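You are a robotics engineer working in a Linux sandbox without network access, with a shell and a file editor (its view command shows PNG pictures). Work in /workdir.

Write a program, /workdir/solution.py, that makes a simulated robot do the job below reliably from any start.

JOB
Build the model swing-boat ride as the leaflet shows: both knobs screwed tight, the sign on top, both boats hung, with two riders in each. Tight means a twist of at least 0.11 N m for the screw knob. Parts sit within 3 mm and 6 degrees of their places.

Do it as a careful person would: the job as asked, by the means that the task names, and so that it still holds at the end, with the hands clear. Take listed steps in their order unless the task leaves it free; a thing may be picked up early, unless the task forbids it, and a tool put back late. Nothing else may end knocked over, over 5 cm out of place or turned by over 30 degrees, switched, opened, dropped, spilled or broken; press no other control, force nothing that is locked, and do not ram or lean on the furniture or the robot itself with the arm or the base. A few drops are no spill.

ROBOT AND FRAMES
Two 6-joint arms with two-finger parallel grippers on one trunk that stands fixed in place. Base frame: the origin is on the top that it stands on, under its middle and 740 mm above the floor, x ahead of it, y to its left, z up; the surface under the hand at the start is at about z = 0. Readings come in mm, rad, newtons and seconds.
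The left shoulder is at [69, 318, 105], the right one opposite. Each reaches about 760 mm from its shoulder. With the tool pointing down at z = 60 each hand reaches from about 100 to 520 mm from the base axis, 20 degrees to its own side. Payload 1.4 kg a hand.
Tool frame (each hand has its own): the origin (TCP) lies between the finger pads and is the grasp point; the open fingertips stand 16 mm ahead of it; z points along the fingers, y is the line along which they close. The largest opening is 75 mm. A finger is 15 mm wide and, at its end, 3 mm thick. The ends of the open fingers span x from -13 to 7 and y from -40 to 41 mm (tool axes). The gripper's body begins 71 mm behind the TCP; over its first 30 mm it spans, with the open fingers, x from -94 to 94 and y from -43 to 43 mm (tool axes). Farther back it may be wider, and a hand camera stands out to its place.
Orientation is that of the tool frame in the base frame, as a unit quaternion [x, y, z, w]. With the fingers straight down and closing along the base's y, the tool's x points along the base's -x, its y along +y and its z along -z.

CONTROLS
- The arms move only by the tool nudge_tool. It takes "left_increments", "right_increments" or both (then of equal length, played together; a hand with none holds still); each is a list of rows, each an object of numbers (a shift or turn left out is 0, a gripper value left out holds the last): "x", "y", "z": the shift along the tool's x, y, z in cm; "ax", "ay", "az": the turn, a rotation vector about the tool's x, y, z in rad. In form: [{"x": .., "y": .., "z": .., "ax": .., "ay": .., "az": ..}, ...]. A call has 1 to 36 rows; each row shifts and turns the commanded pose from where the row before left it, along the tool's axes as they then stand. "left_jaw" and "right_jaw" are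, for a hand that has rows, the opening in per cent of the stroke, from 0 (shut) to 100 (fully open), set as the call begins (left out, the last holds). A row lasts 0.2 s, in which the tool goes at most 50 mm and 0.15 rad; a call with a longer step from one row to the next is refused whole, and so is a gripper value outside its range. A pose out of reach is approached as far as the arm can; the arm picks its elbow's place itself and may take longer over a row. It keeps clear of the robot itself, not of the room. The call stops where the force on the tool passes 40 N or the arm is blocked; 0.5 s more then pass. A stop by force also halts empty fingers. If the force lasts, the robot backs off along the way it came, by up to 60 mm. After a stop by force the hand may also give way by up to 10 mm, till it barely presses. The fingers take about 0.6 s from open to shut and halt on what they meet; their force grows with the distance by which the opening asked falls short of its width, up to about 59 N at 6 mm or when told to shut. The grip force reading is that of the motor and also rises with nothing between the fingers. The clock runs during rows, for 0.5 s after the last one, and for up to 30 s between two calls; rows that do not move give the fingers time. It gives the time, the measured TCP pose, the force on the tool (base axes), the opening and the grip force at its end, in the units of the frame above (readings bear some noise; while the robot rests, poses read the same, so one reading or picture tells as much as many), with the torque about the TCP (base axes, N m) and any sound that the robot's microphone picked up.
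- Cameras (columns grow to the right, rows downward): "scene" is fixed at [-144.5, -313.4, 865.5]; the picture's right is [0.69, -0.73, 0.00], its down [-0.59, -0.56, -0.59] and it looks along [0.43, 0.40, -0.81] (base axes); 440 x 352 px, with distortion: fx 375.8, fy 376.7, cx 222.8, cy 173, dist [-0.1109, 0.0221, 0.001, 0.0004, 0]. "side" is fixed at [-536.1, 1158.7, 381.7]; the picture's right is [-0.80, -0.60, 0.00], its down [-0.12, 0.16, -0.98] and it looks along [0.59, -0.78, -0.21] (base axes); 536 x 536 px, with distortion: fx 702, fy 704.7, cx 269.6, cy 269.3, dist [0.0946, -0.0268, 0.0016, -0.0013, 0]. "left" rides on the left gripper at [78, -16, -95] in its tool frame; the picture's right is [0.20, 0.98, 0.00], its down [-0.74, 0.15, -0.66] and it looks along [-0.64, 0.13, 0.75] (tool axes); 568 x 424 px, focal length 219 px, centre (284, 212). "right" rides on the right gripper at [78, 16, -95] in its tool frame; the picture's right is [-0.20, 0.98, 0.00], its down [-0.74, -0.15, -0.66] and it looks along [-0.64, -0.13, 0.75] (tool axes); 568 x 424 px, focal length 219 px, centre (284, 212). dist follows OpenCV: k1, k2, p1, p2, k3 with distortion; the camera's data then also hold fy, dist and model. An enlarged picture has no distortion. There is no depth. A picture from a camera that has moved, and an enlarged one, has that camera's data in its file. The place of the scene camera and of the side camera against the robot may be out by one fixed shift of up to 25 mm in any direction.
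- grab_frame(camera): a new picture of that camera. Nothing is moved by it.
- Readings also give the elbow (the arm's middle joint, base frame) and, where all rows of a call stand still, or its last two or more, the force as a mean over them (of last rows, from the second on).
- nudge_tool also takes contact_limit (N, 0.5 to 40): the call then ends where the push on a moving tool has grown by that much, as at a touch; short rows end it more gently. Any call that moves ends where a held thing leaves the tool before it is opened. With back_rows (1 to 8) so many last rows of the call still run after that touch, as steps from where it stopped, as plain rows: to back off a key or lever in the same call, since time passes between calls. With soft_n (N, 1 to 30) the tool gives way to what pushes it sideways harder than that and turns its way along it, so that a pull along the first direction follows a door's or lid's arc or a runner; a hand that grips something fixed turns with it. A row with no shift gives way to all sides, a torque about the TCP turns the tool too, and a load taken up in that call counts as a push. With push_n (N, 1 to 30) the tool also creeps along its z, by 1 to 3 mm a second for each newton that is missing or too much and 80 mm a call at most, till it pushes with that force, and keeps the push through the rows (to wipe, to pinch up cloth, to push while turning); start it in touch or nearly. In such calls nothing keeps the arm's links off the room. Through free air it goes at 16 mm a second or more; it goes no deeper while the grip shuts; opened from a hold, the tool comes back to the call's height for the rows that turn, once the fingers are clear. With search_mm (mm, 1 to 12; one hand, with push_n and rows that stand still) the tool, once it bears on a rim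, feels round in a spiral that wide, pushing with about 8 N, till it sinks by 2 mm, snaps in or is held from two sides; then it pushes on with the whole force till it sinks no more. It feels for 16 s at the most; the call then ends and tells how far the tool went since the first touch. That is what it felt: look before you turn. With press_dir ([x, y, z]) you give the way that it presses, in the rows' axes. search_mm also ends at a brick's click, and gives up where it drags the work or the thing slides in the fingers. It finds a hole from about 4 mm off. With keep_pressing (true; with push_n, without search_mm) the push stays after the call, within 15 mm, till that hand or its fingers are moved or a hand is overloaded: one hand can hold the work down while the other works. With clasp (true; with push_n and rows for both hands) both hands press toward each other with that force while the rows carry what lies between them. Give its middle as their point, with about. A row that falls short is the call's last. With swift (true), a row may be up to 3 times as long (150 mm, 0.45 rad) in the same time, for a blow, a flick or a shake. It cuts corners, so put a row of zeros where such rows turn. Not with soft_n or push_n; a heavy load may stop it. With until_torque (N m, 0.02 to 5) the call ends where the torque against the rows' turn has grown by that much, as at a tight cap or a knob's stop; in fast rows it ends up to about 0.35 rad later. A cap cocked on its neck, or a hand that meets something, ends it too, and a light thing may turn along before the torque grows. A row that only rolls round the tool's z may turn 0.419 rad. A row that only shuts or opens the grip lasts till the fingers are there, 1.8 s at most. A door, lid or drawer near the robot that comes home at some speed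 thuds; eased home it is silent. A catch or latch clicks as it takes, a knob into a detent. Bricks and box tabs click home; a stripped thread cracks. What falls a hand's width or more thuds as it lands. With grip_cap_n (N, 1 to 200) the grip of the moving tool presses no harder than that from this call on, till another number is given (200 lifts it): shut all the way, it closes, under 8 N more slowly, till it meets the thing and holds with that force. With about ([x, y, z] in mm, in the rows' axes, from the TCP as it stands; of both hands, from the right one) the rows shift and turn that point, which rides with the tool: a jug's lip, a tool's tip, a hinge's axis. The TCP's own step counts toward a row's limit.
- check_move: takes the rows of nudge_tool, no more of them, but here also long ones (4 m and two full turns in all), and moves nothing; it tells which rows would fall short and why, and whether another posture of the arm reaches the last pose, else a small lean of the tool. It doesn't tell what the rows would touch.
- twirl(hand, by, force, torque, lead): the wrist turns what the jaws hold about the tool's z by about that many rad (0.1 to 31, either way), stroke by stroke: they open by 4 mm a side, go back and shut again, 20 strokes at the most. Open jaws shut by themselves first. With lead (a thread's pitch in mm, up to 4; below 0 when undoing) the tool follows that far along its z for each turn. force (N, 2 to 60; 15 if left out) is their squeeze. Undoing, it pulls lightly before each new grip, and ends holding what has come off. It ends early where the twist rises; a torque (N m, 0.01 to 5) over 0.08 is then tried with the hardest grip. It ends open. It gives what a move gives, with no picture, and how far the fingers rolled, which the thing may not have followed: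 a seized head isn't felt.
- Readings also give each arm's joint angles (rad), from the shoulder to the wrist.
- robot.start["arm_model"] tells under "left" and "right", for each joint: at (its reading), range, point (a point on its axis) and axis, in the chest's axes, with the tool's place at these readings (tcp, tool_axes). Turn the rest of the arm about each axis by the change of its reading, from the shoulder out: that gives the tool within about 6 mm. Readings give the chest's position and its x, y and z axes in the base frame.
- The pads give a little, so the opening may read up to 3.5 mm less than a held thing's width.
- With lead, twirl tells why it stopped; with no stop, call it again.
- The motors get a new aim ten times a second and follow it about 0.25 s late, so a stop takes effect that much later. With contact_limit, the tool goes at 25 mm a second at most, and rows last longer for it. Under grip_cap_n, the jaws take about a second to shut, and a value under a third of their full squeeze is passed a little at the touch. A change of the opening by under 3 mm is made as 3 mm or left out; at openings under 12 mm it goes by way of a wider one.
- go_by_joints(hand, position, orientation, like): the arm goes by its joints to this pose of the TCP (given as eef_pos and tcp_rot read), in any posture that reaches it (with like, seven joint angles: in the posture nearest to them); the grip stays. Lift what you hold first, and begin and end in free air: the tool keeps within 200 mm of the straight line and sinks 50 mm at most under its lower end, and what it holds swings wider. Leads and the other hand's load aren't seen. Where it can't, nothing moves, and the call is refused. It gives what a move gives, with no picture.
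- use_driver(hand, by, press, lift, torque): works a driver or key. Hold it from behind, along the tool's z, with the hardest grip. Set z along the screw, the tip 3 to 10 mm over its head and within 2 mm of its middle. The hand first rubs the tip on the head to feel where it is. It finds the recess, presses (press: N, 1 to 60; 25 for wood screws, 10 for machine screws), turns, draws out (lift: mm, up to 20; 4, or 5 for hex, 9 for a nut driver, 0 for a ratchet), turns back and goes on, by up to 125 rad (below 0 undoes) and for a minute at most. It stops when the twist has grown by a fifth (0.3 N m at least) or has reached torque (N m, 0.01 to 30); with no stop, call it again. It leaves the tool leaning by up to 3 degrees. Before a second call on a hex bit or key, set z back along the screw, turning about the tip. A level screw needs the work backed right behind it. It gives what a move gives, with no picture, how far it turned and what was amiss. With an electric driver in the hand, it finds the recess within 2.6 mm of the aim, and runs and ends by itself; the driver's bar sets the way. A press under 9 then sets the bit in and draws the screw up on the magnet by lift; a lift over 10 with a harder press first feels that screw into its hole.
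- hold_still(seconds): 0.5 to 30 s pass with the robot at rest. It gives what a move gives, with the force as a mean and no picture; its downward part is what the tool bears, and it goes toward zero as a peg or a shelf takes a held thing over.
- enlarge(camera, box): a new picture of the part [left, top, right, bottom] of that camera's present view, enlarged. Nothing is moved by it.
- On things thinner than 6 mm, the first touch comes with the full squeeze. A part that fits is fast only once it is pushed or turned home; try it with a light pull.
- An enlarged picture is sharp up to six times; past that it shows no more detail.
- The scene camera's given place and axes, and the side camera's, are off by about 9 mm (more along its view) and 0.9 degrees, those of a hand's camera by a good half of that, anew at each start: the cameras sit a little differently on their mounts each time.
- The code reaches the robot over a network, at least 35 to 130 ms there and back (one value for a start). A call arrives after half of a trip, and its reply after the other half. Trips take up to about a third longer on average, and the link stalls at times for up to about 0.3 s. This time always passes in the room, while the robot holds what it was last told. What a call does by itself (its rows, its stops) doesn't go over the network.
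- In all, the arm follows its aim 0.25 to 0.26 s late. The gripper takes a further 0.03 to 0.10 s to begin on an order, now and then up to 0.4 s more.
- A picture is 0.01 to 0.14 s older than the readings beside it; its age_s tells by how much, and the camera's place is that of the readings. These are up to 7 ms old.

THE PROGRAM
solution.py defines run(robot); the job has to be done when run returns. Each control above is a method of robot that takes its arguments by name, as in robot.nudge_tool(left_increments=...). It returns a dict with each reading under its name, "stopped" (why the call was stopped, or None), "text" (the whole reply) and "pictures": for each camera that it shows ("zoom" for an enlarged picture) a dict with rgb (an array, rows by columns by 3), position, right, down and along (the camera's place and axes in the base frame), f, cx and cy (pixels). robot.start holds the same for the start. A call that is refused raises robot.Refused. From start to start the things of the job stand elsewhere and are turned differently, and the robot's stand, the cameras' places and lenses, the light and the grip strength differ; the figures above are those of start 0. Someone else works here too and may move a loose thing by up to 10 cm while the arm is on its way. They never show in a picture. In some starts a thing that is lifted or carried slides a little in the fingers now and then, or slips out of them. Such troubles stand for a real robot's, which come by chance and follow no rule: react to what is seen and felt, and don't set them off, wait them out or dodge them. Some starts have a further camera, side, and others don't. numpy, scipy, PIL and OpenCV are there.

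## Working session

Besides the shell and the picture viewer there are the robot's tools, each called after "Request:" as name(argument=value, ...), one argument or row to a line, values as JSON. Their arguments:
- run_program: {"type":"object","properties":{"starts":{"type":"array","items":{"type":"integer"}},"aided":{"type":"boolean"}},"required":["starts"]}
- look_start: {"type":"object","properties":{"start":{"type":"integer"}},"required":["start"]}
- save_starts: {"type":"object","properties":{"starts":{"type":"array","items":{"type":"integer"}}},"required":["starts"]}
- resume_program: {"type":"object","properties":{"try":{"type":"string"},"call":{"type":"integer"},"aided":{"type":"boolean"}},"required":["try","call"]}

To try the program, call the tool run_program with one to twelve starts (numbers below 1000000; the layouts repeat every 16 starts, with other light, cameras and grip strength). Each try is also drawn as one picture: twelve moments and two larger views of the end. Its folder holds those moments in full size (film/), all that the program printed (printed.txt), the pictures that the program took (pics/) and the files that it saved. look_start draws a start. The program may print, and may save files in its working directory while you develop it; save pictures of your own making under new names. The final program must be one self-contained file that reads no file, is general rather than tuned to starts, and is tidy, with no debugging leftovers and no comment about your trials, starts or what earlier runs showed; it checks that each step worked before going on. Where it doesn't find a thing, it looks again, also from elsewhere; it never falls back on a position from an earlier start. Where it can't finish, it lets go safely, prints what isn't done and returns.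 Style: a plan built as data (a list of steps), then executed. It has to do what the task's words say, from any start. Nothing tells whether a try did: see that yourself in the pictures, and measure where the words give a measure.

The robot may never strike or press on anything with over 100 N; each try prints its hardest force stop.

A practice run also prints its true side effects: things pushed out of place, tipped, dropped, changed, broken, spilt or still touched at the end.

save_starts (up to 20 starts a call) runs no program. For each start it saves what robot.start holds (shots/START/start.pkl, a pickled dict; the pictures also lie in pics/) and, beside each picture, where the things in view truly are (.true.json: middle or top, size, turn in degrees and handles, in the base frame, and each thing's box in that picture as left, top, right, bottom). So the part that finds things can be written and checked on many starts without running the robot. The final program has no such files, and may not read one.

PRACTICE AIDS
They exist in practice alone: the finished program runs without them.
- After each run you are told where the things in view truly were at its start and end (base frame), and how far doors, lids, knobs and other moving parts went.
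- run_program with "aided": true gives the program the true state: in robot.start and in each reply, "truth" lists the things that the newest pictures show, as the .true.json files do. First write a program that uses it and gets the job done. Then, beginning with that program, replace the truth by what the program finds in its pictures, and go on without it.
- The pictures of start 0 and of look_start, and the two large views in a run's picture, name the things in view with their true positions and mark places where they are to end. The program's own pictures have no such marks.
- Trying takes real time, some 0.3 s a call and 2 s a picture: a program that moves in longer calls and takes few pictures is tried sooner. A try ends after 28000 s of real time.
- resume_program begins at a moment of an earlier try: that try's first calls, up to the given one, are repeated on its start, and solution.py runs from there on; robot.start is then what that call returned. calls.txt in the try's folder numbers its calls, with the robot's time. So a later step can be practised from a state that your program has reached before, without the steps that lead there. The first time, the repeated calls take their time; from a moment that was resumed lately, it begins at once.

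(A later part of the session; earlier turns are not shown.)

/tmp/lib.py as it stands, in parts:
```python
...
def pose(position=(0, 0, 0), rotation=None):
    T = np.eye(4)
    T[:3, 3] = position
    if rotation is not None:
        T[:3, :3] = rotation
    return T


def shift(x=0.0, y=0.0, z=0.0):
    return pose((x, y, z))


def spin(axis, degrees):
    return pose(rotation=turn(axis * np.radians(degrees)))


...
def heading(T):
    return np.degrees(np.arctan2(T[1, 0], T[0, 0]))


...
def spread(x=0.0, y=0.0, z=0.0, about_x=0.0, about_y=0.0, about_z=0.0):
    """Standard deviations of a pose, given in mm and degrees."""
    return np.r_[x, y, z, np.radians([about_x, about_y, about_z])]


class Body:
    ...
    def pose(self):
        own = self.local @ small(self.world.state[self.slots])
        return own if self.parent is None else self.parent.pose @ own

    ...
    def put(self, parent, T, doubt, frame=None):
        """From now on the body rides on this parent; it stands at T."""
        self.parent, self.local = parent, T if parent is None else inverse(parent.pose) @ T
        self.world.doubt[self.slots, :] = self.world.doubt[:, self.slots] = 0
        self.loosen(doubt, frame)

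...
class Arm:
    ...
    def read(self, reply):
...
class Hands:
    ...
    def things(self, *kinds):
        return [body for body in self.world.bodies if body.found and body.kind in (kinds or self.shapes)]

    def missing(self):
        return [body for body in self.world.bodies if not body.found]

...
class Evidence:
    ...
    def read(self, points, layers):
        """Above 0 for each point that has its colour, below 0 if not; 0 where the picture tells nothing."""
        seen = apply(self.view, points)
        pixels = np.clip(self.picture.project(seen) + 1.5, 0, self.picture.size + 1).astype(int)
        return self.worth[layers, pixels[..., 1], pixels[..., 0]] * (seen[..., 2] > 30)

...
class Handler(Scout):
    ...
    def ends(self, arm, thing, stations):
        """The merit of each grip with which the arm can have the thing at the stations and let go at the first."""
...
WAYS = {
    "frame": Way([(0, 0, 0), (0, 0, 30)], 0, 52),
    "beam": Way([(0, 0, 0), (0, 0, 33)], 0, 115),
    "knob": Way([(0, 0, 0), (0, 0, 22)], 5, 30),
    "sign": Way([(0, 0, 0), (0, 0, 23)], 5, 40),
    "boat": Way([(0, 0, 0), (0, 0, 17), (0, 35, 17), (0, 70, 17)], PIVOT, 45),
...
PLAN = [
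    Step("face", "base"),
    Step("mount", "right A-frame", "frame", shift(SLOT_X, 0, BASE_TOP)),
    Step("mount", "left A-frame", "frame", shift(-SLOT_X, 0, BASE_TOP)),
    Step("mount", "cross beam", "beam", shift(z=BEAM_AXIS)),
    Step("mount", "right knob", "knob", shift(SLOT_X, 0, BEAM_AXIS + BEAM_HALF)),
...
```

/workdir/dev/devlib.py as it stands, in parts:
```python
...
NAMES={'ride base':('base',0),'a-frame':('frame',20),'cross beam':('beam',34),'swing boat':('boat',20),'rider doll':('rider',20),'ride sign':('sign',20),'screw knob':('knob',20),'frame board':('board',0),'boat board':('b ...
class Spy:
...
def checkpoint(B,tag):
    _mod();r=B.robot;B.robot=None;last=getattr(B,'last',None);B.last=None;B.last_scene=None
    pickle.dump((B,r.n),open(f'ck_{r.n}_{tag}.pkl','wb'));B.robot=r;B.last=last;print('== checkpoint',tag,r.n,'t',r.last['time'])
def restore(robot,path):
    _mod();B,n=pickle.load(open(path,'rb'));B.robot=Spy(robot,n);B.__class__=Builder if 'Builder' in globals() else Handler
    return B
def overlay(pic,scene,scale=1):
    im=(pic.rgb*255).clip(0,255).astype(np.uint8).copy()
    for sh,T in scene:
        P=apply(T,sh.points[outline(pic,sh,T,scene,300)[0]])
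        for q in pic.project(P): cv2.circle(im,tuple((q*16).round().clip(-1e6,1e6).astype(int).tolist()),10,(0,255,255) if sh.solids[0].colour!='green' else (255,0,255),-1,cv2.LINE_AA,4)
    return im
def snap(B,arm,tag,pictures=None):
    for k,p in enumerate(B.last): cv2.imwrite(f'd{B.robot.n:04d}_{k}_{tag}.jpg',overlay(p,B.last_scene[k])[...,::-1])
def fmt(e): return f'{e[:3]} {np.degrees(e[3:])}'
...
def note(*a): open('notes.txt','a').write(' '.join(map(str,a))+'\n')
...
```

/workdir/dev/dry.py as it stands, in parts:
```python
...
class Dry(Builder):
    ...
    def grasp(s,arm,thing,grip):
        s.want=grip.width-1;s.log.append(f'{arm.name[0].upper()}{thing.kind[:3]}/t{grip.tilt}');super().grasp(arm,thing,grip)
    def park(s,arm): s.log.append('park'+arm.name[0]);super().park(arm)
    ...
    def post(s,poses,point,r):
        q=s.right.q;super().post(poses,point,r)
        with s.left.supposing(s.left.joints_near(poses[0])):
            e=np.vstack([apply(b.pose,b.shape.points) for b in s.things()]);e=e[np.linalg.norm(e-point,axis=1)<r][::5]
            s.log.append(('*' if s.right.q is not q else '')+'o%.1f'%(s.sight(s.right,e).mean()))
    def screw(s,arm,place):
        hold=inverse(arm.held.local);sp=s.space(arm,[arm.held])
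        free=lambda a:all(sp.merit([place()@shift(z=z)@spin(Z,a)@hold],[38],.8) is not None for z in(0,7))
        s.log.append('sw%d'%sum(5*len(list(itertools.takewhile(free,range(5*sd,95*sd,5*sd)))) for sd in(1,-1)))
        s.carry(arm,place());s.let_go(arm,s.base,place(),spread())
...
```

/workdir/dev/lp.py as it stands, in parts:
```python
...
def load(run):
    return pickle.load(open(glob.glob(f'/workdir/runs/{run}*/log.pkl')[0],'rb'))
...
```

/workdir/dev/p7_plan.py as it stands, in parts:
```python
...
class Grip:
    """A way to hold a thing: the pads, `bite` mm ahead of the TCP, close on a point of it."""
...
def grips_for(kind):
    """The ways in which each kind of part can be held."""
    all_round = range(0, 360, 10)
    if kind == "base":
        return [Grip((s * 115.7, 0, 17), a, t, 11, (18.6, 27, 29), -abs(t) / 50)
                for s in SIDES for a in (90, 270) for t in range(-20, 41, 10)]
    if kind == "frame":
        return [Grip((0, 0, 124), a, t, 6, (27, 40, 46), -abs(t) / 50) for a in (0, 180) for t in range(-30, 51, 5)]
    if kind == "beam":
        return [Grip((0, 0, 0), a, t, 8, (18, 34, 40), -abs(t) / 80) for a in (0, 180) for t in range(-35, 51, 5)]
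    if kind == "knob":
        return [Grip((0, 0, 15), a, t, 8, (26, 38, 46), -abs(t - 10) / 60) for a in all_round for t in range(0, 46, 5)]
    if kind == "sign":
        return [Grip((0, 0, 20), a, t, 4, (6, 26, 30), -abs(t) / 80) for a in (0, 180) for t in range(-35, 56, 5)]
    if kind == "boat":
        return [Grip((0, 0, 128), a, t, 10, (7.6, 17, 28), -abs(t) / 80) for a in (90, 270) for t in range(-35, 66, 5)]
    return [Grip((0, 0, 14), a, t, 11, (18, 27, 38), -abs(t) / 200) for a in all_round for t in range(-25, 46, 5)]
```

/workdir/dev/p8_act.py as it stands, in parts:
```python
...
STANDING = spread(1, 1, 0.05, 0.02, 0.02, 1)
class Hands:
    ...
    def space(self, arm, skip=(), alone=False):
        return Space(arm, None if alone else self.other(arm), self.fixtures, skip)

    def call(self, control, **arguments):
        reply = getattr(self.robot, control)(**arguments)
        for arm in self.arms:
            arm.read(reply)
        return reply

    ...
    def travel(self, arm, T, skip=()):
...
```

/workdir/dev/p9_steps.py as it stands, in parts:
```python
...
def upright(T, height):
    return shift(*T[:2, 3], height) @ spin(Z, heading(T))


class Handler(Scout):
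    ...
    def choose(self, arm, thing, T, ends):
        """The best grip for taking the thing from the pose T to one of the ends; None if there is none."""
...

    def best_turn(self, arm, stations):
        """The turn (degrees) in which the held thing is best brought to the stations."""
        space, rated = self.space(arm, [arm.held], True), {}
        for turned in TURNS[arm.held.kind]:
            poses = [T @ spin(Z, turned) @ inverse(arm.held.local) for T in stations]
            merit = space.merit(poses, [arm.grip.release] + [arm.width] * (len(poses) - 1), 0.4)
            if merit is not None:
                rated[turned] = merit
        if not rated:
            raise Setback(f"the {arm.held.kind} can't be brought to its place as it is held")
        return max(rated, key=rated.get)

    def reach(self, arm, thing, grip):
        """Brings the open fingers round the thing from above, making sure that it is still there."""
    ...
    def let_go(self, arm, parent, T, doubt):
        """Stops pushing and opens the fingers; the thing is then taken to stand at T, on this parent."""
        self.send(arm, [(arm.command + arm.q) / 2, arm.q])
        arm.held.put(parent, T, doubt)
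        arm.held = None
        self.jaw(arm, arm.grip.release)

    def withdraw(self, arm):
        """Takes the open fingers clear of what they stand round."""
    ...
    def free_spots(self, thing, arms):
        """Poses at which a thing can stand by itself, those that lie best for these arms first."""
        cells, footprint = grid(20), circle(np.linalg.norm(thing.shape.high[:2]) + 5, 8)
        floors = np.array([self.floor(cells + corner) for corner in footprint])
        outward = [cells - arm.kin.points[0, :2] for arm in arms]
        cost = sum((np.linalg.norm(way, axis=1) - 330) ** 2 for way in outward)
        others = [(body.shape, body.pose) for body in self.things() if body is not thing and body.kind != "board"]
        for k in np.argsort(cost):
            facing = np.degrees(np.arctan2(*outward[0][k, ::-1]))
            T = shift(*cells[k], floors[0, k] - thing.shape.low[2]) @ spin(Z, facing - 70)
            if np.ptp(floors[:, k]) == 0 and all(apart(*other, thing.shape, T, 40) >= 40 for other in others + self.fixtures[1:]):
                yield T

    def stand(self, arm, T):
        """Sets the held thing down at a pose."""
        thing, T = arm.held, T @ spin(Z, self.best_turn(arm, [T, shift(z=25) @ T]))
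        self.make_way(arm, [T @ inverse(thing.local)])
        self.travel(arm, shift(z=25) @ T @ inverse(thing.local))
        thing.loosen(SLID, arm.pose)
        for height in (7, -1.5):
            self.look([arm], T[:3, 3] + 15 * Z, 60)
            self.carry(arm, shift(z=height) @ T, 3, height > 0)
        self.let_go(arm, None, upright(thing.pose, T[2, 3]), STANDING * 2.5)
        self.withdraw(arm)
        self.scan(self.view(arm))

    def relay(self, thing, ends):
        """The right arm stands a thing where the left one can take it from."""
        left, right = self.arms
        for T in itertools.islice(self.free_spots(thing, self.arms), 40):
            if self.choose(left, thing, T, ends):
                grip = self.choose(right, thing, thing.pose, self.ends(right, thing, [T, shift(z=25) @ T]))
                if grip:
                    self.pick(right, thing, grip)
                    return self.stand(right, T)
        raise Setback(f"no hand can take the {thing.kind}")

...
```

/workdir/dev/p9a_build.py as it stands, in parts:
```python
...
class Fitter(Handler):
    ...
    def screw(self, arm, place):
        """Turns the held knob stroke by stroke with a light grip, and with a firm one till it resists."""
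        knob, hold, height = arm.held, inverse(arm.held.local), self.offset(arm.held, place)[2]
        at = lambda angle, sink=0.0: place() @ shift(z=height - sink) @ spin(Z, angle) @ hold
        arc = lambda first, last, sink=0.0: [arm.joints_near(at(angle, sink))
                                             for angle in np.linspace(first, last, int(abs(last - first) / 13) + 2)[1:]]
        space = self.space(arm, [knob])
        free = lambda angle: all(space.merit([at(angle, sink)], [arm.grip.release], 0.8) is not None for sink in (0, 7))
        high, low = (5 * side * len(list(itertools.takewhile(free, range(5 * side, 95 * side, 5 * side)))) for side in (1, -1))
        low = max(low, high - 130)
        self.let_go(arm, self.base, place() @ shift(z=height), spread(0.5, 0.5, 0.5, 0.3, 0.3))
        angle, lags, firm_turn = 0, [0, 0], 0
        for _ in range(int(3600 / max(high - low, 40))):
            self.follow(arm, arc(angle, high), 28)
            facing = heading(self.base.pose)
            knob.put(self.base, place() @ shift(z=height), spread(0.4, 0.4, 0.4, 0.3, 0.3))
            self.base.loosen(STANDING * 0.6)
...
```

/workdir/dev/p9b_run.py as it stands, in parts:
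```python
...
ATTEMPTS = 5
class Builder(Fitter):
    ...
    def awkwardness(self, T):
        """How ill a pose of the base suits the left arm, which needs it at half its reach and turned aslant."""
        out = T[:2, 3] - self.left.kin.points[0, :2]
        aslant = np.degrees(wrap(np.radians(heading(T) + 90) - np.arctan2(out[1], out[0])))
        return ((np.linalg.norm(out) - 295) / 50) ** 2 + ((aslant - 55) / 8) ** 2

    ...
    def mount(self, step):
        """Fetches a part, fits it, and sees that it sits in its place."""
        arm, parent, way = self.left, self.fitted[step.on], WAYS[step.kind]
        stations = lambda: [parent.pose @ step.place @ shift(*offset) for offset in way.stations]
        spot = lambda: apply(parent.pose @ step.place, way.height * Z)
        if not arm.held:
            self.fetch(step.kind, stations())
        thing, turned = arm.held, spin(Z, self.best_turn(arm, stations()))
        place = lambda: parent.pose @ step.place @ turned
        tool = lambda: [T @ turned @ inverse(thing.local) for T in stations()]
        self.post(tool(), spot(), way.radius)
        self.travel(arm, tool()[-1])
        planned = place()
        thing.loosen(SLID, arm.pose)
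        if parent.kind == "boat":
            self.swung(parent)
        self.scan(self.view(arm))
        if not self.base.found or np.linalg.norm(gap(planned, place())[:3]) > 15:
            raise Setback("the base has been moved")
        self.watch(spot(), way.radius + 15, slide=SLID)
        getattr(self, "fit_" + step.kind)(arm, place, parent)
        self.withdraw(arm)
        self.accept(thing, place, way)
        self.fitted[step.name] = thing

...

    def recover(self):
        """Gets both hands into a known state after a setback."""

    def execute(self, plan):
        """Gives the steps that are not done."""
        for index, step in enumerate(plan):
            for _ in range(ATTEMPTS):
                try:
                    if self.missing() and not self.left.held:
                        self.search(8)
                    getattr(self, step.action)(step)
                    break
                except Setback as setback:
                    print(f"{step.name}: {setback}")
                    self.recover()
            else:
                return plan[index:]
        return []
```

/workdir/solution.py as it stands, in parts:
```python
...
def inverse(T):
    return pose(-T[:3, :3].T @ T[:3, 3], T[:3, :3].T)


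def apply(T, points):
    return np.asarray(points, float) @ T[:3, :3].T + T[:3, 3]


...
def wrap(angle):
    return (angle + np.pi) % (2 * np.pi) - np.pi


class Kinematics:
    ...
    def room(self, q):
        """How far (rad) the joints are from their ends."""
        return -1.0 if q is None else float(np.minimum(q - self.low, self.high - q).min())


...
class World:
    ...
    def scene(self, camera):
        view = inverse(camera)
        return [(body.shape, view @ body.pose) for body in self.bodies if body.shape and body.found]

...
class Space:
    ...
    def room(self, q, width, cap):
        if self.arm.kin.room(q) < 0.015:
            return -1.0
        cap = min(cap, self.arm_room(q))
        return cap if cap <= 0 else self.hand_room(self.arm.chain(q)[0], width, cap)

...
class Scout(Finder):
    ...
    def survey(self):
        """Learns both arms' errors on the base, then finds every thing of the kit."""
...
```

```bash
cd /workdir/dev
cat > ld.py <<'E'
import sys,types,pickle,glob,os
_src=''.join(open(f).read() for f in sorted(glob.glob('/workdir/dev/p[0-9]*_*.py'),key=lambda f:os.path.basename(f).split('_')[0]))+open('/workdir/dev/devlib.py').read()
open('/tmp/lib.py','w').write(_src)
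m=types.ModuleType('<run_path>');sys.modules['<run_path>']=m;exec(compile(_src,'/tmp/lib.py','exec'),m.__dict__)
globals().update({k:v for k,v in m.__dict__.items() if not k.startswith('__')})
def ck(p): return pickle.load(open(glob.glob('/workdir/runs/'+p)[0],'rb'))[0]
E
cat > map.py <<'E'
__name__='x';exec(open('/workdir/dev/dry.py').read())
for r in map(int,sys.argv[1:]):
  for phi in (15,25,35,45,55,65):
    B=Dry(0);B.fixtures=B.fixtures[:1]
    for b in B.things(): b.found=b is B.base
    az=-15;B.base.put(None,shift(*B.left.kin.points[0,:2])@spin(Z,az)@shift(r)@spin(Z,phi-90),spread());o=[]
    for st in PLAN[1:-2]:
        th=next(b for b in B.missing() if b.kind==st.kind);par=B.fitted[st.on];P=par.pose@st.place
        e=B.ends(B.left,th,[P@shift(*s) for s in WAYS[st.kind].stations])
        if e: k=max(e,key=e.get);o.append(f'{st.kind[:2]}{e[k]:4.1f}/t{k[1]:<3d}({len(e):2d})')
        else: o.append(f'{st.kind[:2]}  --        ')
        th.found=True;th.put(par,P,spread());B.fitted[st.name]=th
    print(r,phi,*o,flush=True)
E
export OMP_NUM_THREADS=1; (timeout 550 python3 map.py 210 235 260 >/tmp/m1 & timeout 550 python3 map.py 285 320 355 >/tmp/m2; wait) 2>&1 | tail; cat /tmp/m1 /tmp/m2
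```

```text
210 15 fr 1.3/t30 (14) fr  --         be  --         kn 4.8/t45 (78) kn 4.4/t30 (68) si  --         bo-0.0/t65 (11) bo-0.1/t55 ( 9) ri 0.2/t0  (16) ri 0.0/t-10( 5) ri 0.2/t0  (14) ri  --        
210 25 fr 1.3/t25 (11) fr  --         be  --         kn 4.9/t45 (78) kn 4.1/t30 (59) si  --         bo-0.0/t65 (11) bo-0.1/t55 (10) ri 0.2/t0  (17) ri 0.2/t-10(10) ri 0.2/t0  (14) ri 0.0/t-15( 3)
210 35 fr 1.3/t20 ( 9) fr  --         be 0.8/t35 ( 5) kn 5.2/t45 (83) kn 3.7/t40 (48) si  --         bo-0.0/t65 (10) bo-0.0/t65 (10) ri 0.2/t0  (18) ri 0.3/t-5 (14) ri 0.2/t0  (16) ri-0.0/t-10( 7)
210 45 fr 1.3/t20 ( 9) fr  --         be 1.3/t50 ( 8) kn 5.2/t45 (82) kn 3.1/t35 (37) si 1.0/t55 ( 7) bo-0.2/t60 ( 9) bo-0.2/t50 ( 9) ri 0.2/t-5 (19) ri 0.3/t-5 (19) ri 0.2/t0  (20) ri 0.0/t-5 (12)
210 55 fr 1.3/t20 ( 9) fr  --         be 1.3/t30 ( 9) kn 5.2/t45 (81) kn 2.8/t40 (27) si 1.1/t55 ( 9) bo-0.9/t45 ( 4) bo  --         ri 0.3/t-5 (21) ri 0.3/t-5 (23) ri 0.2/t0  (21) ri 0.1/t-5 (19)
210 65 fr 1.3/t15 ( 9) fr  --         be 1.3/t30 ( 8) kn 5.2/t45 (80) kn 1.9/t40 (18) si 1.1/t55 ( 8) bo  --         bo  --         ri 0.3/t-5 (24) ri 0.3/t-5 (26) ri 0.2/t0  (22) ri 0.1/t-5 (27)
235 15 fr 1.3/t30 (14) fr  --         be  --         kn 4.9/t45 (78) kn 4.4/t30 (71) si  --         bo-0.0/t65 (11) bo-0.1/t60 (11) ri 0.2/t0  (15) ri-0.3/t-10( 4) ri 0.2/t0  (13) ri  --        
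235 25 fr 1.3/t25 (11) fr  --         be  --         kn 5.2/t45 (81) kn 4.4/t30 (69) si  --         bo-0.0/t65 (11) bo-0.1/t60 (11) ri 0.2/t0  (14) ri 0.2/t-10( 7) ri 0.2/t0  (13) ri-0.1/t-15( 3)
235 35 fr 1.3/t20 ( 9) fr  --         be 1.1/t45 ( 9) kn 5.2/t45 (82) kn 4.3/t40 (61) si 0.7/t55 ( 6) bo-0.0/t65 (10) bo-0.0/t65 (11) ri 0.2/t0  (15) ri 0.2/t-10(12) ri 0.2/t0  (15) ri 0.1/t-15( 8)
235 45 fr 1.3/t20 ( 9) fr  --         be 1.3/t35 (11) kn 5.2/t45 (81) kn 3.8/t30 (51) si 1.1/t55 (10) bo-0.0/t65 (10) bo-0.0/t65 (10) ri 0.2/t0  (18) ri 0.3/t-5 (18) ri 0.2/t0  (17) ri 0.2/t-5 (15)
235 55 fr 1.3/t20 ( 9) fr  --         be 1.3/t30 ( 8) kn 5.2/t45 (81) kn 3.4/t35 (43) si 1.1/t55 ( 8) bo-0.4/t55 (11) bo-0.6/t45 ( 7) ri 0.2/t-5 (20) ri 0.3/t-5 (22) ri 0.2/t-5 (20) ri 0.2/t-5 (23)
235 65 fr 1.3/t20 ( 9) fr 1.0/t30 ( 6) be 1.3/t25 ( 8) kn 5.2/t45 (80) kn 3.1/t45 (34) si 1.1/t55 ( 9) bo  --         bo  --         ri 0.3/t-5 (23) ri 0.3/t-5 (25) ri 0.3/t-5 (23) ri 0.2/t-5 (29)
260 15 fr 1.3/t30 (14) fr  --         be  --         kn 5.2/t45 (81) kn 4.7/t30 (77) si  --         bo-0.0/t65 (11) bo-0.1/t60 (11) ri 0.2/t0  ( 9) ri-0.8/t-15( 2) ri 0.2/t0  (11) ri  --        
260 25 fr 1.3/t25 (11) fr  --         be 0.7/t40 ( 3) kn 5.2/t45 (81) kn 4.7/t30 (76) si  --         bo-0.0/t65 (11) bo-0.1/t60 (11) ri 0.2/t0  (12) ri 0.1/t-10( 6) ri 0.2/t0  (13) ri-0.3/t-15( 2)
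260 35 fr 1.3/t20 ( 9) fr  --         be 1.3/t50 (10) kn 5.2/t40 (79) kn 4.4/t30 (69) si 1.1/t55 ( 9) bo-0.0/t65 (10) bo-0.0/t65 (11) ri 0.2/t0  (13) ri 0.2/t-10(11) ri 0.2/t0  (14) ri 0.1/t-15( 7)
260 45 fr 1.3/t20 ( 9) fr 0.7/t25 ( 3) be 1.3/t30 (10) kn 5.2/t45 (79) kn 4.1/t30 (62) si 1.1/t55 (10) bo-0.0/t65 (10) bo-0.0/t65 (11) ri 0.2/t0  (14) ri 0.3/t-5 (15) ri 0.2/t0  (15) ri 0.3/t-5 (14)
260 55 fr 1.3/t20 ( 9) fr 1.1/t35 ( 8) be 1.3/t25 ( 8) kn 5.2/t45 (79) kn 4.1/t40 (57) si 1.1/t55 ( 9) bo-0.1/t65 (12) bo-0.2/t55 (10) ri 0.2/t0  (17) ri 0.3/t-5 (20) ri 0.2/t-5 (18) ri 0.3/t-5 (22)
260 65 fr 1.3/t20 ( 9) fr 1.3/t40 ( 9) be 1.3/t25 ( 8) kn 5.2/t45 (74) kn 3.9/t45 (50) si 1.1/t55 ( 9) bo  --         bo  --         ri 0.2/t-5 (19) ri 0.3/t-5 (24) ri 0.3/t-5 (22) ri 0.3/t-5 (28)
285 15 fr 1.3/t30 (13) fr  --         be  --         kn 5.2/t45 (80) kn 4.7/t30 (78) si  --         bo-0.0/t65 (10) bo-0.1/t60 (11) ri 0.1/t0  ( 8) ri-1.3/t-20( 1) ri 0.2/t0  ( 7) ri  --        
285 25 fr 1.3/t25 (10) fr  --         be 0.9/t45 ( 7) kn 5.2/t45 (77) kn 4.7/t30 (78) si 0.2/t45 ( 1) bo-0.0/t65 (10) bo-0.0/t65 (11) ri 0.1/t0  ( 8) ri 0.0/t-10( 4) ri 0.2/t0  ( 8) ri-0.5/t-15( 2)
285 35 fr 1.3/t20 ( 8) fr  --         be 1.3/t40 (11) kn 5.2/t40 (74) kn 4.7/t30 (78) si 1.1/t55 ( 9) bo-0.0/t65 (10) bo-0.0/t65 (11) ri 0.1/t0  (10) ri 0.2/t-10( 9) ri 0.2/t0  (10) ri 0.1/t-15( 6)
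285 45 fr 1.3/t20 ( 8) fr 1.0/t30 (11) be 1.3/t30 ( 9) kn 5.2/t45 (71) kn 4.7/t40 (74) si 1.1/t55 ( 9) bo-0.0/t65 (10) bo-0.0/t65 (11) ri 0.1/t0  (12) ri 0.3/t-5 (14) ri 0.2/t0  (14) ri 0.3/t-5 (12)
285 55 fr 1.3/t20 ( 8) fr 1.3/t40 (13) be 1.3/t25 ( 8) kn 5.2/t45 (69) kn 4.5/t45 (68) si 1.1/t55 ( 9) bo-0.0/t65 (11) bo-0.0/t65 (10) ri 0.1/t0  (14) ri 0.3/t-5 (19) ri 0.2/t0  (17) ri 0.3/t-5 (20)
285 65 fr 1.3/t20 ( 8) fr 1.3/t25 (11) be 1.3/t25 ( 8) kn 5.2/t45 (70) kn 4.3/t45 (62) si 1.1/t55 ( 9) bo-1.0/t-35( 1) bo-0.9/t45 ( 3) ri 0.1/t-5 (16) ri 0.3/t-5 (24) ri 0.3/t-5 (19) ri 0.3/t-5 (27)
320 15 fr 1.3/t35 (12) fr  --         be  --         kn 5.2/t45 (72) kn 5.0/t45 (80) si  --         bo-0.0/t65 (10) bo-0.0/t65 (10) ri-0.1/t0  ( 3) ri  --         ri 0.0/t0  ( 3) ri  --        
320 25 fr 1.3/t30 (10) fr  --         be 1.1/t50 ( 7) kn 5.2/t45 (70) kn 5.0/t45 (81) si 0.7/t55 ( 5) bo-0.0/t65 (10) bo-0.0/t65 (10) ri-0.2/t0  ( 3) ri-0.2/t-10( 3) ri 0.1/t0  ( 7) ri-0.9/t-20( 1)
320 35 fr 1.3/t25 ( 8) fr 0.8/t-30(10) be 1.3/t35 (11) kn 5.2/t40 (67) kn 5.0/t40 (82) si 1.1/t55 (10) bo-0.0/t65 ( 9) bo-0.0/t65 (10) ri-0.2/t0  ( 4) ri 0.2/t-10( 7) ri 0.2/t0  ( 7) ri 0.1/t-15( 5)
320 45 fr 1.3/t25 ( 8) fr 1.3/t45 (14) be 1.3/t30 ( 8) kn 5.2/t45 (66) kn 5.1/t45 (80) si 1.1/t55 ( 8) bo-0.0/t65 ( 9) bo-0.0/t65 (10) ri-0.2/t0  ( 5) ri 0.3/t-5 (13) ri 0.2/t0  ( 9) ri 0.3/t-5 (11)
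320 55 fr 1.3/t25 ( 8) fr 1.3/t25 (13) be 1.3/t25 ( 8) kn 5.2/t45 (63) kn 4.9/t45 (76) si 1.1/t55 ( 8) bo-0.0/t65 ( 9) bo-0.0/t65 (10) ri-0.1/t0  ( 9) ri 0.3/t-5 (18) ri 0.2/t0  (13) ri 0.3/t-5 (19)
320 65 fr 1.3/t25 ( 8) fr 1.3/t20 (10) be 1.3/t25 ( 8) kn 5.2/t45 (61) kn 4.9/t45 (76) si 1.1/t55 ( 9) bo-0.7/t60 ( 4) bo-0.4/t55 (11) ri-0.0/t-15(13) ri 0.3/t-5 (23) ri 0.2/t-5 (18) ri 0.3/t-5 (25)
355 15 fr 1.3/t40 (10) fr  --         be  --         kn 5.1/t45 (66) kn 5.0/t30 (77) si  --         bo-0.0/t65 ( 9) bo-0.0/t65 (10) ri  --         ri  --         ri-0.4/t0  ( 3) ri  --        
355 25 fr 1.3/t30 ( 8) fr  --         be 1.2/t50 ( 7) kn 5.2/t45 (63) kn 5.0/t30 (79) si 0.9/t55 ( 5) bo-0.0/t65 ( 9) bo-0.0/t65 (10) ri  --         ri-0.5/t-10( 3) ri-0.2/t0  ( 3) ri-1.2/t-20( 1)
355 35 fr 1.3/t30 ( 7) fr 1.1/t-30(11) be 1.3/t35 (10) kn 5.2/t45 (55) kn 5.0/t30 (81) si 1.1/t55 ( 9) bo-0.0/t65 ( 8) bo-0.0/t65 (10) ri  --         ri 0.2/t-10( 6) ri-0.0/t0  ( 3) ri 0.1/t-15( 5)
355 45 fr 1.3/t25 ( 7) fr 1.3/t30 (14) be 1.3/t30 ( 7) kn 4.9/t40 (54) kn 5.1/t45 (82) si 1.1/t55 ( 7) bo-0.0/t65 ( 8) bo-0.0/t65 (10) ri  --         ri 0.2/t-10(12) ri 0.1/t0  ( 5) ri 0.2/t-5 (10)
355 55 fr 1.3/t25 ( 7) fr 1.3/t25 (11) be 1.3/t25 ( 7) kn 5.2/t45 (51) kn 5.2/t40 (81) si 1.1/t55 ( 8) bo-0.0/t65 ( 7) bo-0.0/t65 (10) ri  --         ri 0.3/t-5 (17) ri 0.1/t0  (10) ri 0.3/t-5 (17)
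355 65 fr 1.3/t25 ( 7) fr 1.3/t20 (10) be 1.3/t25 ( 8) kn 5.2/t45 (49) kn 4.9/t45 (78) si 1.1/t55 ( 8) bo-0.4/t65 ( 3) bo-0.1/t65 (11) ri-0.3/t-15( 3) ri 0.2/t-5 (21) ri 0.2/t0  (13) ri 0.3/t-5 (24)
```

```bash
cd /workdir/dev
python3 - <<'E'
def sub(f,a,b):
    s=open(f).read(); assert a in s,(f,a); open(f,'w').write(s.replace(a,b,1))
sub('p7_plan.py','''        return [Grip((0, 0, 124), a, t, 6, (27, 40, 46), -abs(t) / 50) for a in (0, 180) for t in range(-30, 51, 5)]
''','''        return ([Grip((0, 0, 124), a, t, 6, (27, 40, 46), -abs(t) / 50) for a in (0, 180) for t in range(-30, 51, 5)]
                + [Grip((0, 0, 124), a, t, 6, (11.6, 26, 32), -1 - abs(t) / 50) for a in (90, 270) for t in range(0, 51, 5)])
''')
sub('p7_plan.py','for t in range(-25, 46, 5)]','for t in range(-15, 16, 5)]')
sub('p9b_run.py','- 295) / 50) ** 2 + ((aslant - 55) / 8) ** 2','- 280) / 45) ** 2 + ((aslant - 51) / 6) ** 2')
E
export OMP_NUM_THREADS=1; (timeout 570 python3 dry.py 0 1 2 3 4 5 6 7 >/tmp/m1 2>&1 & sleep 2; timeout 570 python3 dry.py 8 9 10 11 12 13 14 15 >/tmp/m2 2>&1; wait); cat /tmp/m1 /tmp/m2 | sed 's/parkr/P/g; s/ | /|/g'
```

```text
0 (305, 35) (287, 51) moved 18 16 Lbas/t0|Lfra/t30 *o0.5|Lfra/t25 *o0.4|Lbea/t25 o0.5|Lkno/t35 *o0.4 sw80|Lkno/t35 o0.4 sw115|Lsig/t30 P *o0.3|Lboa/t40 P *o0.2|Lboa/t65 P *o0.1|Lrid/t-5 *o0.2|Lrid/t-5 P *o0.2|Lrid/t-5 P *o0.1|Rrid/t0 Lrid/t-5 P *o0.2|||483 23
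1 (216, 17) (225, 51) moved 11 32 Lbas/t0|Lfra/t30 *o0.6|Lfra/t25 o0.3|Lbea/t30 *o0.5|Lkno/t30 *o0.3 sw110|Lkno/t35 *o0.3 sw85|Lsig/t35 P *o0.3|Lboa/t50 *o0.4|Lboa/t40 P *o0.1|Lrid/t-5 *o0.2|Lrid/t-5 P *o0.2|Lrid/t0 P *o0.2|Lrid/t-5 P *o0.1|||455 23
2 (355, 40) (291, 50) moved 74 4 Lbas/t0|Lfra/t30 *o0.5|Lfra/t-30 *o0.5|Lbea/t20 *o0.5|Lkno/t35 *o0.4 sw125|Lkno/t35 *o0.4 sw105|Lsig/t35 P *o0.4|Lboa/t65 P *o0.1|FAIL left boat: no hand can take the boat 269 18
3 (293, 25) (286, 50) moved 8 24 Lbas/t0|Lfra/t30 *o0.5|Lfra/t30 *o0.4|Lbea/t20 *o0.6|Lkno/t35 *o0.4 sw125|Lkno/t30 *o0.3 sw120|Lsig/t30 P *o0.3|Lboa/t40 P *o0.4|Lboa/t65 P *o0.1|Lrid/t0 *o0.2|Lrid/t-5 P *o0.2|Lrid/t-5 P *o0.1|Lrid/t-15 P *o0.1|||459 28
4 (254, 29) (268, 51) moved 16 24 Lbas/t0|Lfra/t30 *o0.5|Lfra/t35 *o0.4|Lbea/t20 *o0.6|Lkno/t30 o0.3 sw75|Lkno/t30 *o0.3 sw115|Lsig/t30 P *o0.5|Lboa/t45 P *o0.3|Lboa/t60 P *o0.2|Lrid/t-5 P *o0.3|Lrid/t-5 P *o0.2|Lrid/t-5 P *o0.1|Lrid/t-15 P *o0.1|||459 21
5 (239, 0) (271, 51) moved 32 52 Lbas/t0|Lfra/t45 *o0.5|Lfra/t35 *o0.3|Lbea/t25 o0.4|Lkno/t35 *o0.4 sw130|Lkno/t25 *o0.4 sw115|Lsig/t30 P *o0.4|Lboa/t45 *o0.2|Lboa/t40 P *o0.3|Lrid/t-5 P *o0.2|Lrid/t-5 P *o0.3|Lrid/t0 P *o0.1|Lrid/t-5 P *o0.1|||457 21
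6 (245, 17) (272, 51) moved 29 32 Lbas/t0|Lfra/t30 *o0.5|Lfra/t40 *o0.5|Lbea/t25 *o0.5|Lkno/t35 *o0.4 sw130|Lkno/t25 *o0.4 sw115|Lsig/t30 P *o0.4|Lboa/t50 P *o0.4|FAIL left boat: no hand can take the boat 269 16
7 (248, 25) (265, 51) moved 18 24 Lbas/t0|Lfra/t35 *o0.4|Lfra/t35 o0.2|Lbea/t25 *o0.5|Lkno/t30 *o0.4 sw125|Lkno/t30 o0.2 sw115|Lsig/t30 P *o0.3|Lboa/t45 *o0.2|Lboa/t45 P *o0.3|Lrid/t-5 P *o0.2|Lrid/t-5 P *o0.3|Lrid/t0 P *o0.1|Lrid/t-5 P *o0.1|||455 22
8 (208, 35) (267, 52) moved 72 28 Lbas/t0|Lfra/t25 *o0.6|Lfra/t25 *o0.4|Lbea/t20 *o0.6|Lkno/t35 o0.3 sw80|Lkno/t30 o0.4 sw110|Lsig/t30 P *o0.1|Lboa/t45 *o0.2|Lboa/t60 P *o0.1|Lrid/t-5 *o0.2|Lrid/t-5 P *o0.2|Lrid/t-5 P *o0.1|Lrid/t-10 P *o0.1|||453 21
9 (265, 34) (276, 50) moved 11 16 Lbas/t0|Lfra/t30 *o0.5|Lfra/t35 *o0.5|Lbea/t20 *o0.6|Lkno/t30 o0.3 sw70|Lkno/t30 *o0.4 sw115|Lsig/t30 P *o0.3|Lboa/t45 *o0.4|Lboa/t65 P o0.0|Lrid/t0 *o0.1|Lrid/t-5 *o0.2|Lrid/t-5 P *o0.1|Rrid/t0 Lrid/t-5 P *o0.2|||479 24
10 (266, 23) (274, 51) moved 8 28 Lbas/t0|Lfra/t45 *o0.5|Lfra/t40 o0.3|Lbea/t25 *o0.5|Lkno/t35 o0.3 sw130|Lkno/t35 o0.3 sw110|Lsig/t30 P *o0.3|Lboa/t45 *o0.2|Lboa/t40 P *o0.3|Lrid/t-5 P *o0.2|Lrid/t-5 P *o0.3|Lrid/t0 P *o0.1|Lrid/t-5 P *o0.1|||453 24
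11 (266, 7) (273, 49) moved 11 44 Lbas/t0|Lfra/t30 *o0.5|Lfra/t30 *o0.3|Lbea/t25 *o0.5|Lkno/t30 o0.3 sw115|Lkno/t30 o0.3 sw115|Lsig/t30 P *o0.4|Lboa/t40 *o0.3|Lboa/t40 P *o0.3|Lrid/t0 P *o0.2|Lrid/t-5 P *o0.3|Lrid/t0 P *o0.1|Lrid/t-10 P *o0.1|||455 22
12 (314, 25) (289, 50) moved 25 24 Lbas/t0|Lfra/t30 *o0.6|Lfra/t-30 *o0.4|Lbea/t25 *o0.5|Lkno/t35 o0.3 sw105|Lkno/t40 *o0.4 sw105|Lsig/t30 P *o0.4|Lboa/t50 o0.4|FAIL left boat: no hand can take the boat 263 15
13 (228, -2) (250, 52) moved 24 56 Lbas/t0|Lfra/t25 *o0.6|Lfra/t25 o0.3|Lbea/t25 *o0.6|Lkno/t35 *o0.4 sw130|Lkno/t30 *o0.4 sw105|Lsig/t30 P *o0.3|Lboa/t55 P *o0.2|Lboa/t50 P *o0.1|Lrid/t-5 *o0.2|Lrid/t-5 P *o0.2|Lrid/t0 P *o0.2|Lrid/t-5 P *o0.1|||457 23
14 (291, 29) (284, 50) moved 8 20 Lbas/t0|Lfra/t30 *o0.5|Lfra/t30 *o0.4|Lbea/t25 o0.5|Lkno/t35 *o0.4 sw125|Lkno/t30 *o0.4 sw120|Lsig/t30 P *o0.5|Lboa/t40 P *o0.3|Lboa/t60 P *o0.3|Lrid/t0 P *o0.1|Lrid/t-5 *o0.2|Lrid/t-5 P *o0.2|Lrid/t-15 P *o0.1|||457 22
15 (304, 73) (287, 51) moved 18 -24 Lbas/t0|Lfra/t30 *o0.5|Lfra/t35 *o0.5|Lbea/t20 *o0.5|Lkno/t35 *o0.4 sw110|Lkno/t35 *o0.4 sw115|Lsig/t40 P *o0.4|Lboa/t65 P o0.0|FAIL left boat: no hand can take the boat 267 15
```

```bash
cd /workdir/dev
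cat > /tmp/a.py <<'E'
__name__='x';exec(open('/workdir/dev/dry.py').read())
B=Dry(2)
for st in PLAN[:8]:
    if st.kind=='knob':
        P=B.base.pose@st.place;e=B.ends(B.left,B.things('knob')[0],[P,P@shift(z=22)])
        for t in range(10,50,5): print(t,''.join('#' if (a,t) in e else '.' for a in range(0,360,10)))
    getattr(B,st.action)(st)
st=PLAN[8];P=B.base.pose@st.place;th=[b for b in B.things('boat') if b.parent is None][0]
e=B.ends(B.left,th,[P@shift(*s) for s in WAYS['boat'].stations]);print({k:round(v,1) for k,v in e.items()},th.pose[:3,3])
for T in itertools.islice(B.free_spots(th,B.arms),0,40,3):
    g=B.choose(B.left,th,T,e);e2=B.ends(B.right,th,[T,shift(z=25)@T]);g2=B.choose(B.right,th,th.pose,e2)
    print(T[:3,3],round(heading(T)),g and g.tilt,len(e2),g2 and g2.tilt)
E
OMP_NUM_THREADS=1 python3 /tmp/a.py
```

```text
10 ....................................
15 ....................................
20 ########...........................#
25 #########.........................##
30 #########.........................##
35 ##########.......................###
40 ##########.......................###
45 ##########.......................###
10 ....................................
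15 ...######...........................
20 .##########.........................
25 .##########.........................
30 .###########........................
35 ############........................
40 ############........................
45 ############........................
{(90, 20): np.float64(-0.8), (90, 25): np.float64(-0.5), (90, 30): np.float64(-0.4), (90, 35): np.float64(-0.3), (90, 40): np.float64(-0.2), (90, 45): np.float64(-0.2), (90, 50): np.float64(-0.1), (90, 55): np.float64(-0.1), (90, 60): np.float64(-0.0), (90, 65): np.float64(0.0)} [ 400.47 -238.3    20.  ]
[120.   0.   0.] -149 35 13 None
[60.  0.  0.] -160 None 1 None
[100. -20.   0.] -153 35 13 None
[60. 20.  0.] -160 None 0 None
[100. -40.   0.] -153 35 14 None
[ 80. -40.   0.] -157 35 13 None
[140. -60.   0.] -147 35 20 None
[100. -60.   0.] -154 35 14 None
[ 60. -60.   0.] -160 30 11 None
[100. -80.   0.] -154 35 15 None
[ 80. -80.   0.] -157 30 13 None
[ 120. -100.    0.] -151 35 19 None
[ 80. 100.   0.] -154 35 11 None
[  60. -100.    0.] -160 20 10 None
```

```bash
cd /workdir/dev
python3 - <<'E'
def sub(f,a,b):
    s=open(f).read(); assert a in s,(f,a); open(f,'w').write(s.replace(a,b,1))
sub('p9_steps.py','- 330) ** 2 for way in outward)','- 380) ** 2 for way in outward)')
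sub('p9_steps.py','''            facing = np.degrees(np.arctan2(*outward[0][k, ::-1]))
            T = shift(*cells[k], floors[0, k] - thing.shape.low[2]) @ spin(Z, facing - 70)
''','''            facing = np.degrees(np.mean([np.arctan2(*way[k, ::-1]) for way in outward]))
            T = shift(*cells[k], floors[0, k] - thing.shape.low[2]) @ spin(Z, facing - 90)
''')
sub('p9a_build.py','range(5 * side, 95 * side, 5 * side)','range(5 * side, 130 * side, 5 * side)')
sub('dry.py','range(5*sd,95*sd,5*sd)','range(5*sd,130*sd,5*sd)')
sub('dry.py','''f'{arm.name[0].upper()}{thing.kind[:3]}/t{grip.tilt}\'''','''f'{arm.name[0].upper()}{thing.kind[:3]}/t{grip.tilt}'+('w' if grip.width==11.6 else '')+(str(thing.pose[:2,3].round()) if thing.kind in('boat',) else '')''')
E
export OMP_NUM_THREADS=1; (timeout 570 python3 dry.py 2 6 1 13 >/tmp/m1 2>&1 & sleep 2; timeout 570 python3 dry.py 12 15 9 >/tmp/m2 2>&1; wait); cat /tmp/m1 /tmp/m2 | sed 's/parkr/P/g; s/ | /|/g'
```

```text
2 (355, 40) (291, 50) moved 74 4 Lbas/t0|Lfra/t30w *o0.5|Lfra/t-30 *o0.5|Lbea/t20 *o0.5|Lkno/t35 *o0.4 sw130|Lkno/t35 *o0.4 sw105|Lsig/t35 P *o0.4|Lboa/t65[ 395. -138.] P *o0.1|Rboa/t20[ 400. -238.] Lboa/t50[ 340. -160.] P o0.0|Lrid/t-5 *o0.2|Lrid/t-15 P *o0.1|Rrid/t0 parkl Lrid/t0 P *o0.3|Rrid/t0 Lrid/t-5 P *o0.3|||543 29
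6 (245, 17) (272, 51) moved 29 32 Lbas/t0|Lfra/t30w *o0.5|Lfra/t40 *o0.5|Lbea/t25 *o0.5|Lkno/t35 *o0.4 sw135|Lkno/t25 *o0.4 sw115|Lsig/t30 P *o0.4|Lboa/t50[395. -77.] P *o0.4|Rboa/t20[ 402. -177.] Lboa/t40[ 340. -100.] P *o0.1|Lrid/t-5 *o0.2|Lrid/t-10 P *o0.1|Lrid/t-15 P *o0.1|Rrid/t0 Lrid/t-5 P *o0.1|||515 25
1 (216, 17) (225, 51) moved 11 32 Lbas/t0|Lfra/t30 *o0.6|Lfra/t25w o0.3|Lbea/t30 *o0.5|Lkno/t30 *o0.3 sw110|Lkno/t35 *o0.3 sw85|Lsig/t35 P *o0.3|Lboa/t50[350.  55.] *o0.4|Lboa/t40[350. -45.] P *o0.1|Lrid/t-5 *o0.2|Lrid/t-5 P *o0.2|Lrid/t0 P *o0.2|Lrid/t-5 P *o0.1|||455 21
13 (228, -2) (250, 52) moved 24 56 Lbas/t0|Lfra/t25 *o0.6|Lfra/t25 o0.3|Lbea/t25 *o0.6|Lkno/t35 *o0.4 sw135|Lkno/t30 *o0.4 sw105|Lsig/t30 P *o0.3|Lboa/t55[350.   5.] P *o0.2|Lboa/t50[350. -95.] P *o0.1|Lrid/t-5 *o0.2|Lrid/t-5 P *o0.2|Lrid/t0 P *o0.2|Lrid/t-5 P *o0.1|||457 22
12 (314, 25) (289, 50) moved 25 24 Lbas/t0|Lfra/t30w *o0.6|Lfra/t-30 *o0.4|Lbea/t25 *o0.5|Lkno/t35 o0.3 sw105|Lkno/t40 *o0.4 sw110|Lsig/t30 P *o0.4|Lboa/t50[398. -87.] o0.4|Rboa/t20[ 400. -187.] parkl Lboa/t20[160.  -0.] P *o0.2|Lrid/t0 P *o0.2|Lrid/t-10 *o0.1|Lrid/t-10 P *o0.3|Rrid/t0 Lrid/t-10 P *o0.2|||511 23
15 (304, 73) (287, 51) moved 18 -24 Lbas/t0|Lfra/t30w *o0.5|Lfra/t35 *o0.5|Lbea/t20 *o0.5|Lkno/t35 *o0.4 sw110|Lkno/t35 *o0.4 sw120|Lsig/t40 P *o0.4|Lboa/t65[ 394. -163.] P o0.0|Rboa/t20[ 397. -263.] Lboa/t55[ 340. -180.] P o0.0|Lrid/t-15 *o0.1|Rrid/t0 parkl Lrid/t-5 P *o0.3|Rrid/t0 parkl Lrid/t0 P *o0.4|Rrid/t0 parkl Lrid/t-5 P *o0.2|||573 28
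9 (265, 34) (276, 50) moved 11 16 Lbas/t0|Lfra/t30w *o0.5|Lfra/t35 *o0.5|Lbea/t20 *o0.6|Lkno/t30 o0.3 sw70|Lkno/t30 *o0.4 sw115|Lsig/t30 P *o0.3|Lboa/t45[405. -62.] *o0.4|Lboa/t65[ 403. -162.] P o0.0|Lrid/t0 *o0.1|Lrid/t-5 *o0.2|Lrid/t-5 P *o0.1|Rrid/t0 Lrid/t-5 P *o0.1|||479 23
```

```bash
cd /workdir/dev
python3 - <<'E'
def sub(f,a,b):
    s=open(f).read(); assert a in s,(f,a); open(f,'w').write(s.replace(a,b,1))
sub('p9_steps.py','''    def best_turn(self, arm, stations):
        """The turn (degrees) in which the held thing is best brought to the stations."""''','''    def turns(self, arm, stations):
        """The turns in which the held thing can be brought to the stations, the best first."""''')
sub('p9_steps.py','''        return max(rated, key=rated.get)

    def reach''','''        return [spin(Z, turned) for turned in sorted(rated, key=rated.get, reverse=True)]

    def reach''')
sub('p9_steps.py','T @ spin(Z, self.best_turn(arm, [T, shift(z=25) @ T]))','T @ self.turns(arm, [T, shift(z=25) @ T])[0]')
sub('p9b_run.py','''        thing, turned = arm.held, spin(Z, self.best_turn(arm, stations()))
        place = lambda: parent.pose @ step.place @ turned
        tool = lambda: [T @ turned @ inverse(thing.local) for T in stations()]
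        self.post(tool(), spot(), way.radius)
        self.travel(arm, tool()[-1])
''','''        thing, turns = arm.held, self.turns(arm, stations())
        place = lambda: parent.pose @ step.place @ turns[0]
        self.post([T @ turned @ inverse(thing.local) for turned in turns for T in stations()], spot(), way.radius)
        self.travel(arm, stations()[-1] @ turns[0] @ inverse(thing.local))
''')
sub('p9b_run.py','''    def recover(self):
        """Gets both hands into a known state after a setback."""
''','''    def recover(self, keep):
        """Gets the hands clear after a setback; only the left one may keep what it holds, and only if told to."""
        for arm in self.arms:
            with contextlib.suppress(Setback):
                thing = arm.held
                if thing is self.base or thing and arm.width < arm.grip.width - 4.5:
                    self.let_go(arm, None, upright(thing.pose, 0), STANDING * 4)
                    thing.found = thing is self.base
                if self.space(arm).room(arm.q, arm.width, 10) < 10:
                    self.withdraw(arm)
                if arm.held and not (keep and arm is self.left):
                    self.put_down(arm)
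''')
sub('p9b_run.py','''            for _ in range(ATTEMPTS):''','''            for attempt in range(ATTEMPTS):''')
sub('p9b_run.py','''                    self.recover()
''','''                    self.recover(attempt not in (1, ATTEMPTS - 1))
''')
sub('p9_steps.py','''    def relay(self''','''    def put_down(self, arm):
        for T in itertools.islice(self.free_spots(arm.held, [arm]), 0, 60, 3):
            with contextlib.suppress(Setback):
                if arm.held:
                    self.stand(arm, T)

    def relay(self''')
sub('p8_act.py','''        reply = getattr(self.robot, control)(**arguments)
''','''        reply = getattr(self.robot, control)(**arguments)
''')
E
cat > devrun.py <<'E'

def true_rel(B,thing):
    """truth of the nearest thing of this kind in the true base's frame"""
    name=next(k for k,v in NAMES.items() if v[0]==thing.kind);tr=B.robot.truth or []
    bs=[t for t in tr if t['name']=='ride base']
    if not bs: return ''
    Bt=shift(*bs[0]['centre'][:2])@spin(Z,bs[0]['yaw'])
    if abs(wrap(np.radians(heading(Bt)-heading(B.base.pose))))>1.6: Bt=Bt@spin(Z,180)
    want=apply(inverse(B.base.pose)@thing.pose,thing.shape.middle)
    c=[(apply(inverse(Bt),t['centre']),t) for t in tr if t['name']==name]
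    if not c: return ''
    p,t=min(c,key=lambda x:np.linalg.norm(x[0]-want));return f"true-est {(p-want).round(1)} tilt {t.get('tilt')}"
class Dev(Builder):
    SNAP=True
    def study(s,pictures,extra=()):
        m=super().study(pictures,extra);s.m=m;h=s.left.held or s.right.held
        s.last=pictures;s.last_scene=[s.world.scene(p.camera.pose) for p in pictures]
        if s.SNAP and len(pictures)>=1: snap(s,None,'l')
        note('   ',s.robot.n,' '.join(f'{b.kind[:3]}{"*"*(b is h)}{v*100:.0f}' for b,v in m.items() if b.kind!='finger'),true_rel(s,h) if h and h is not s.base else '')
        s.last=s.last_scene=None
        return m
    def trace(s,*a): note('      tr',np.round(a,2))
    def offset(s,thing,place,point=(0,0,0)):
        o=super().offset(thing,place,point);note('      off',s.robot.n,o.round(1));return o
    def grasp(s,arm,thing,grip):
        note('  grasp',s.robot.n,arm.name,thing.kind,thing.pose[:3,3].round(),grip.azimuth,grip.tilt,grip.width);super().grasp(arm,thing,grip);note('  width',arm.width)
    def accept(s,thing,place,way):
        try: super().accept(thing,place,way)
        finally: note('  accept',s.robot.n,round(s.m.get(thing,0),2),true_rel(s,thing))
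    def execute(s,plan):
        for k,st in enumerate(plan):
            note('STEP',st.name,s.robot.n,round(time.time()-T0));left=super().execute([st])
            if left: return plan[k:]
            s.done=getattr(s,'done',0)+1;s.m=None;checkpoint(s,str(s.done))
        return []
    def recover(s,keep): print('   recover at',s.robot.n);note('  RECOVER',s.robot.n);super().recover(keep)
T0=time.time()
def go(B,upto=99):
    left=B.execute(PLAN[getattr(B,'done',0):upto])
    for a in B.arms: B.park(a)
    print('LEFT' if left else 'DONE',left and left[0].name,B.robot.n,'calls',round(time.time()-T0),'s')
E
python3 - <<'E'
s=open('/workdir/dev/devlib.py').read()
s=s.replace(";print('== checkpoint',tag,r.n,'t',r.last['time'])","").replace("B.__class__=Builder if 'Builder' in globals() else Handler","B.__class__=Dev")
s=s.replace("(255,0,255),-1","(255,0,255),-1").replace("overlay(p,B.last_scene[k])[...,::-1])","overlay(p,B.last_scene[k])[...,::-1],[1,70])")
open('/workdir/dev/devlib.py','w').write(s)
E
cat > x18.py <<'E'
def run(robot):
    B=Dev(Spy(robot));B.survey();B.m=None;checkpoint(B,'0');go(B,4)
E
cat > build.sh <<'E'
#!/bin/bash
cd /workdir/dev; cat p0_* p1_* p2_* p3_* p4_* p5_* p6_* p7_* p8_* p8a_* p8b_* p9_* p9a_* p9b_* devlib.py devrun.py "$@" > ../solution.py; python3 -m py_compile ../solution.py
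E
./build.sh x18.py; export OMP_NUM_THREADS=1; python3 dry.py 9 | sed 's/parkr/P/g; s/ | /|/g'
```

```text
9 (265, 34) (276, 50) moved 11 16 Lbas/t0|Lfra/t30w *o0.5|Lfra/t35 *o0.5|Lbea/t20 *o0.6|Lkno/t30 *o0.3 sw130|Lkno/t30 *o0.4 sw115|Lsig/t30 P *o0.3|Lboa/t45[405. -62.] *o0.4|Lboa/t65[ 403. -162.] P o0.0|Lrid/t0 *o0.1|Lrid/t-5 *o0.2|Lrid/t-5 P *o0.1|Rrid/t0 Lrid/t-5 P *o0.1|||481 25
```

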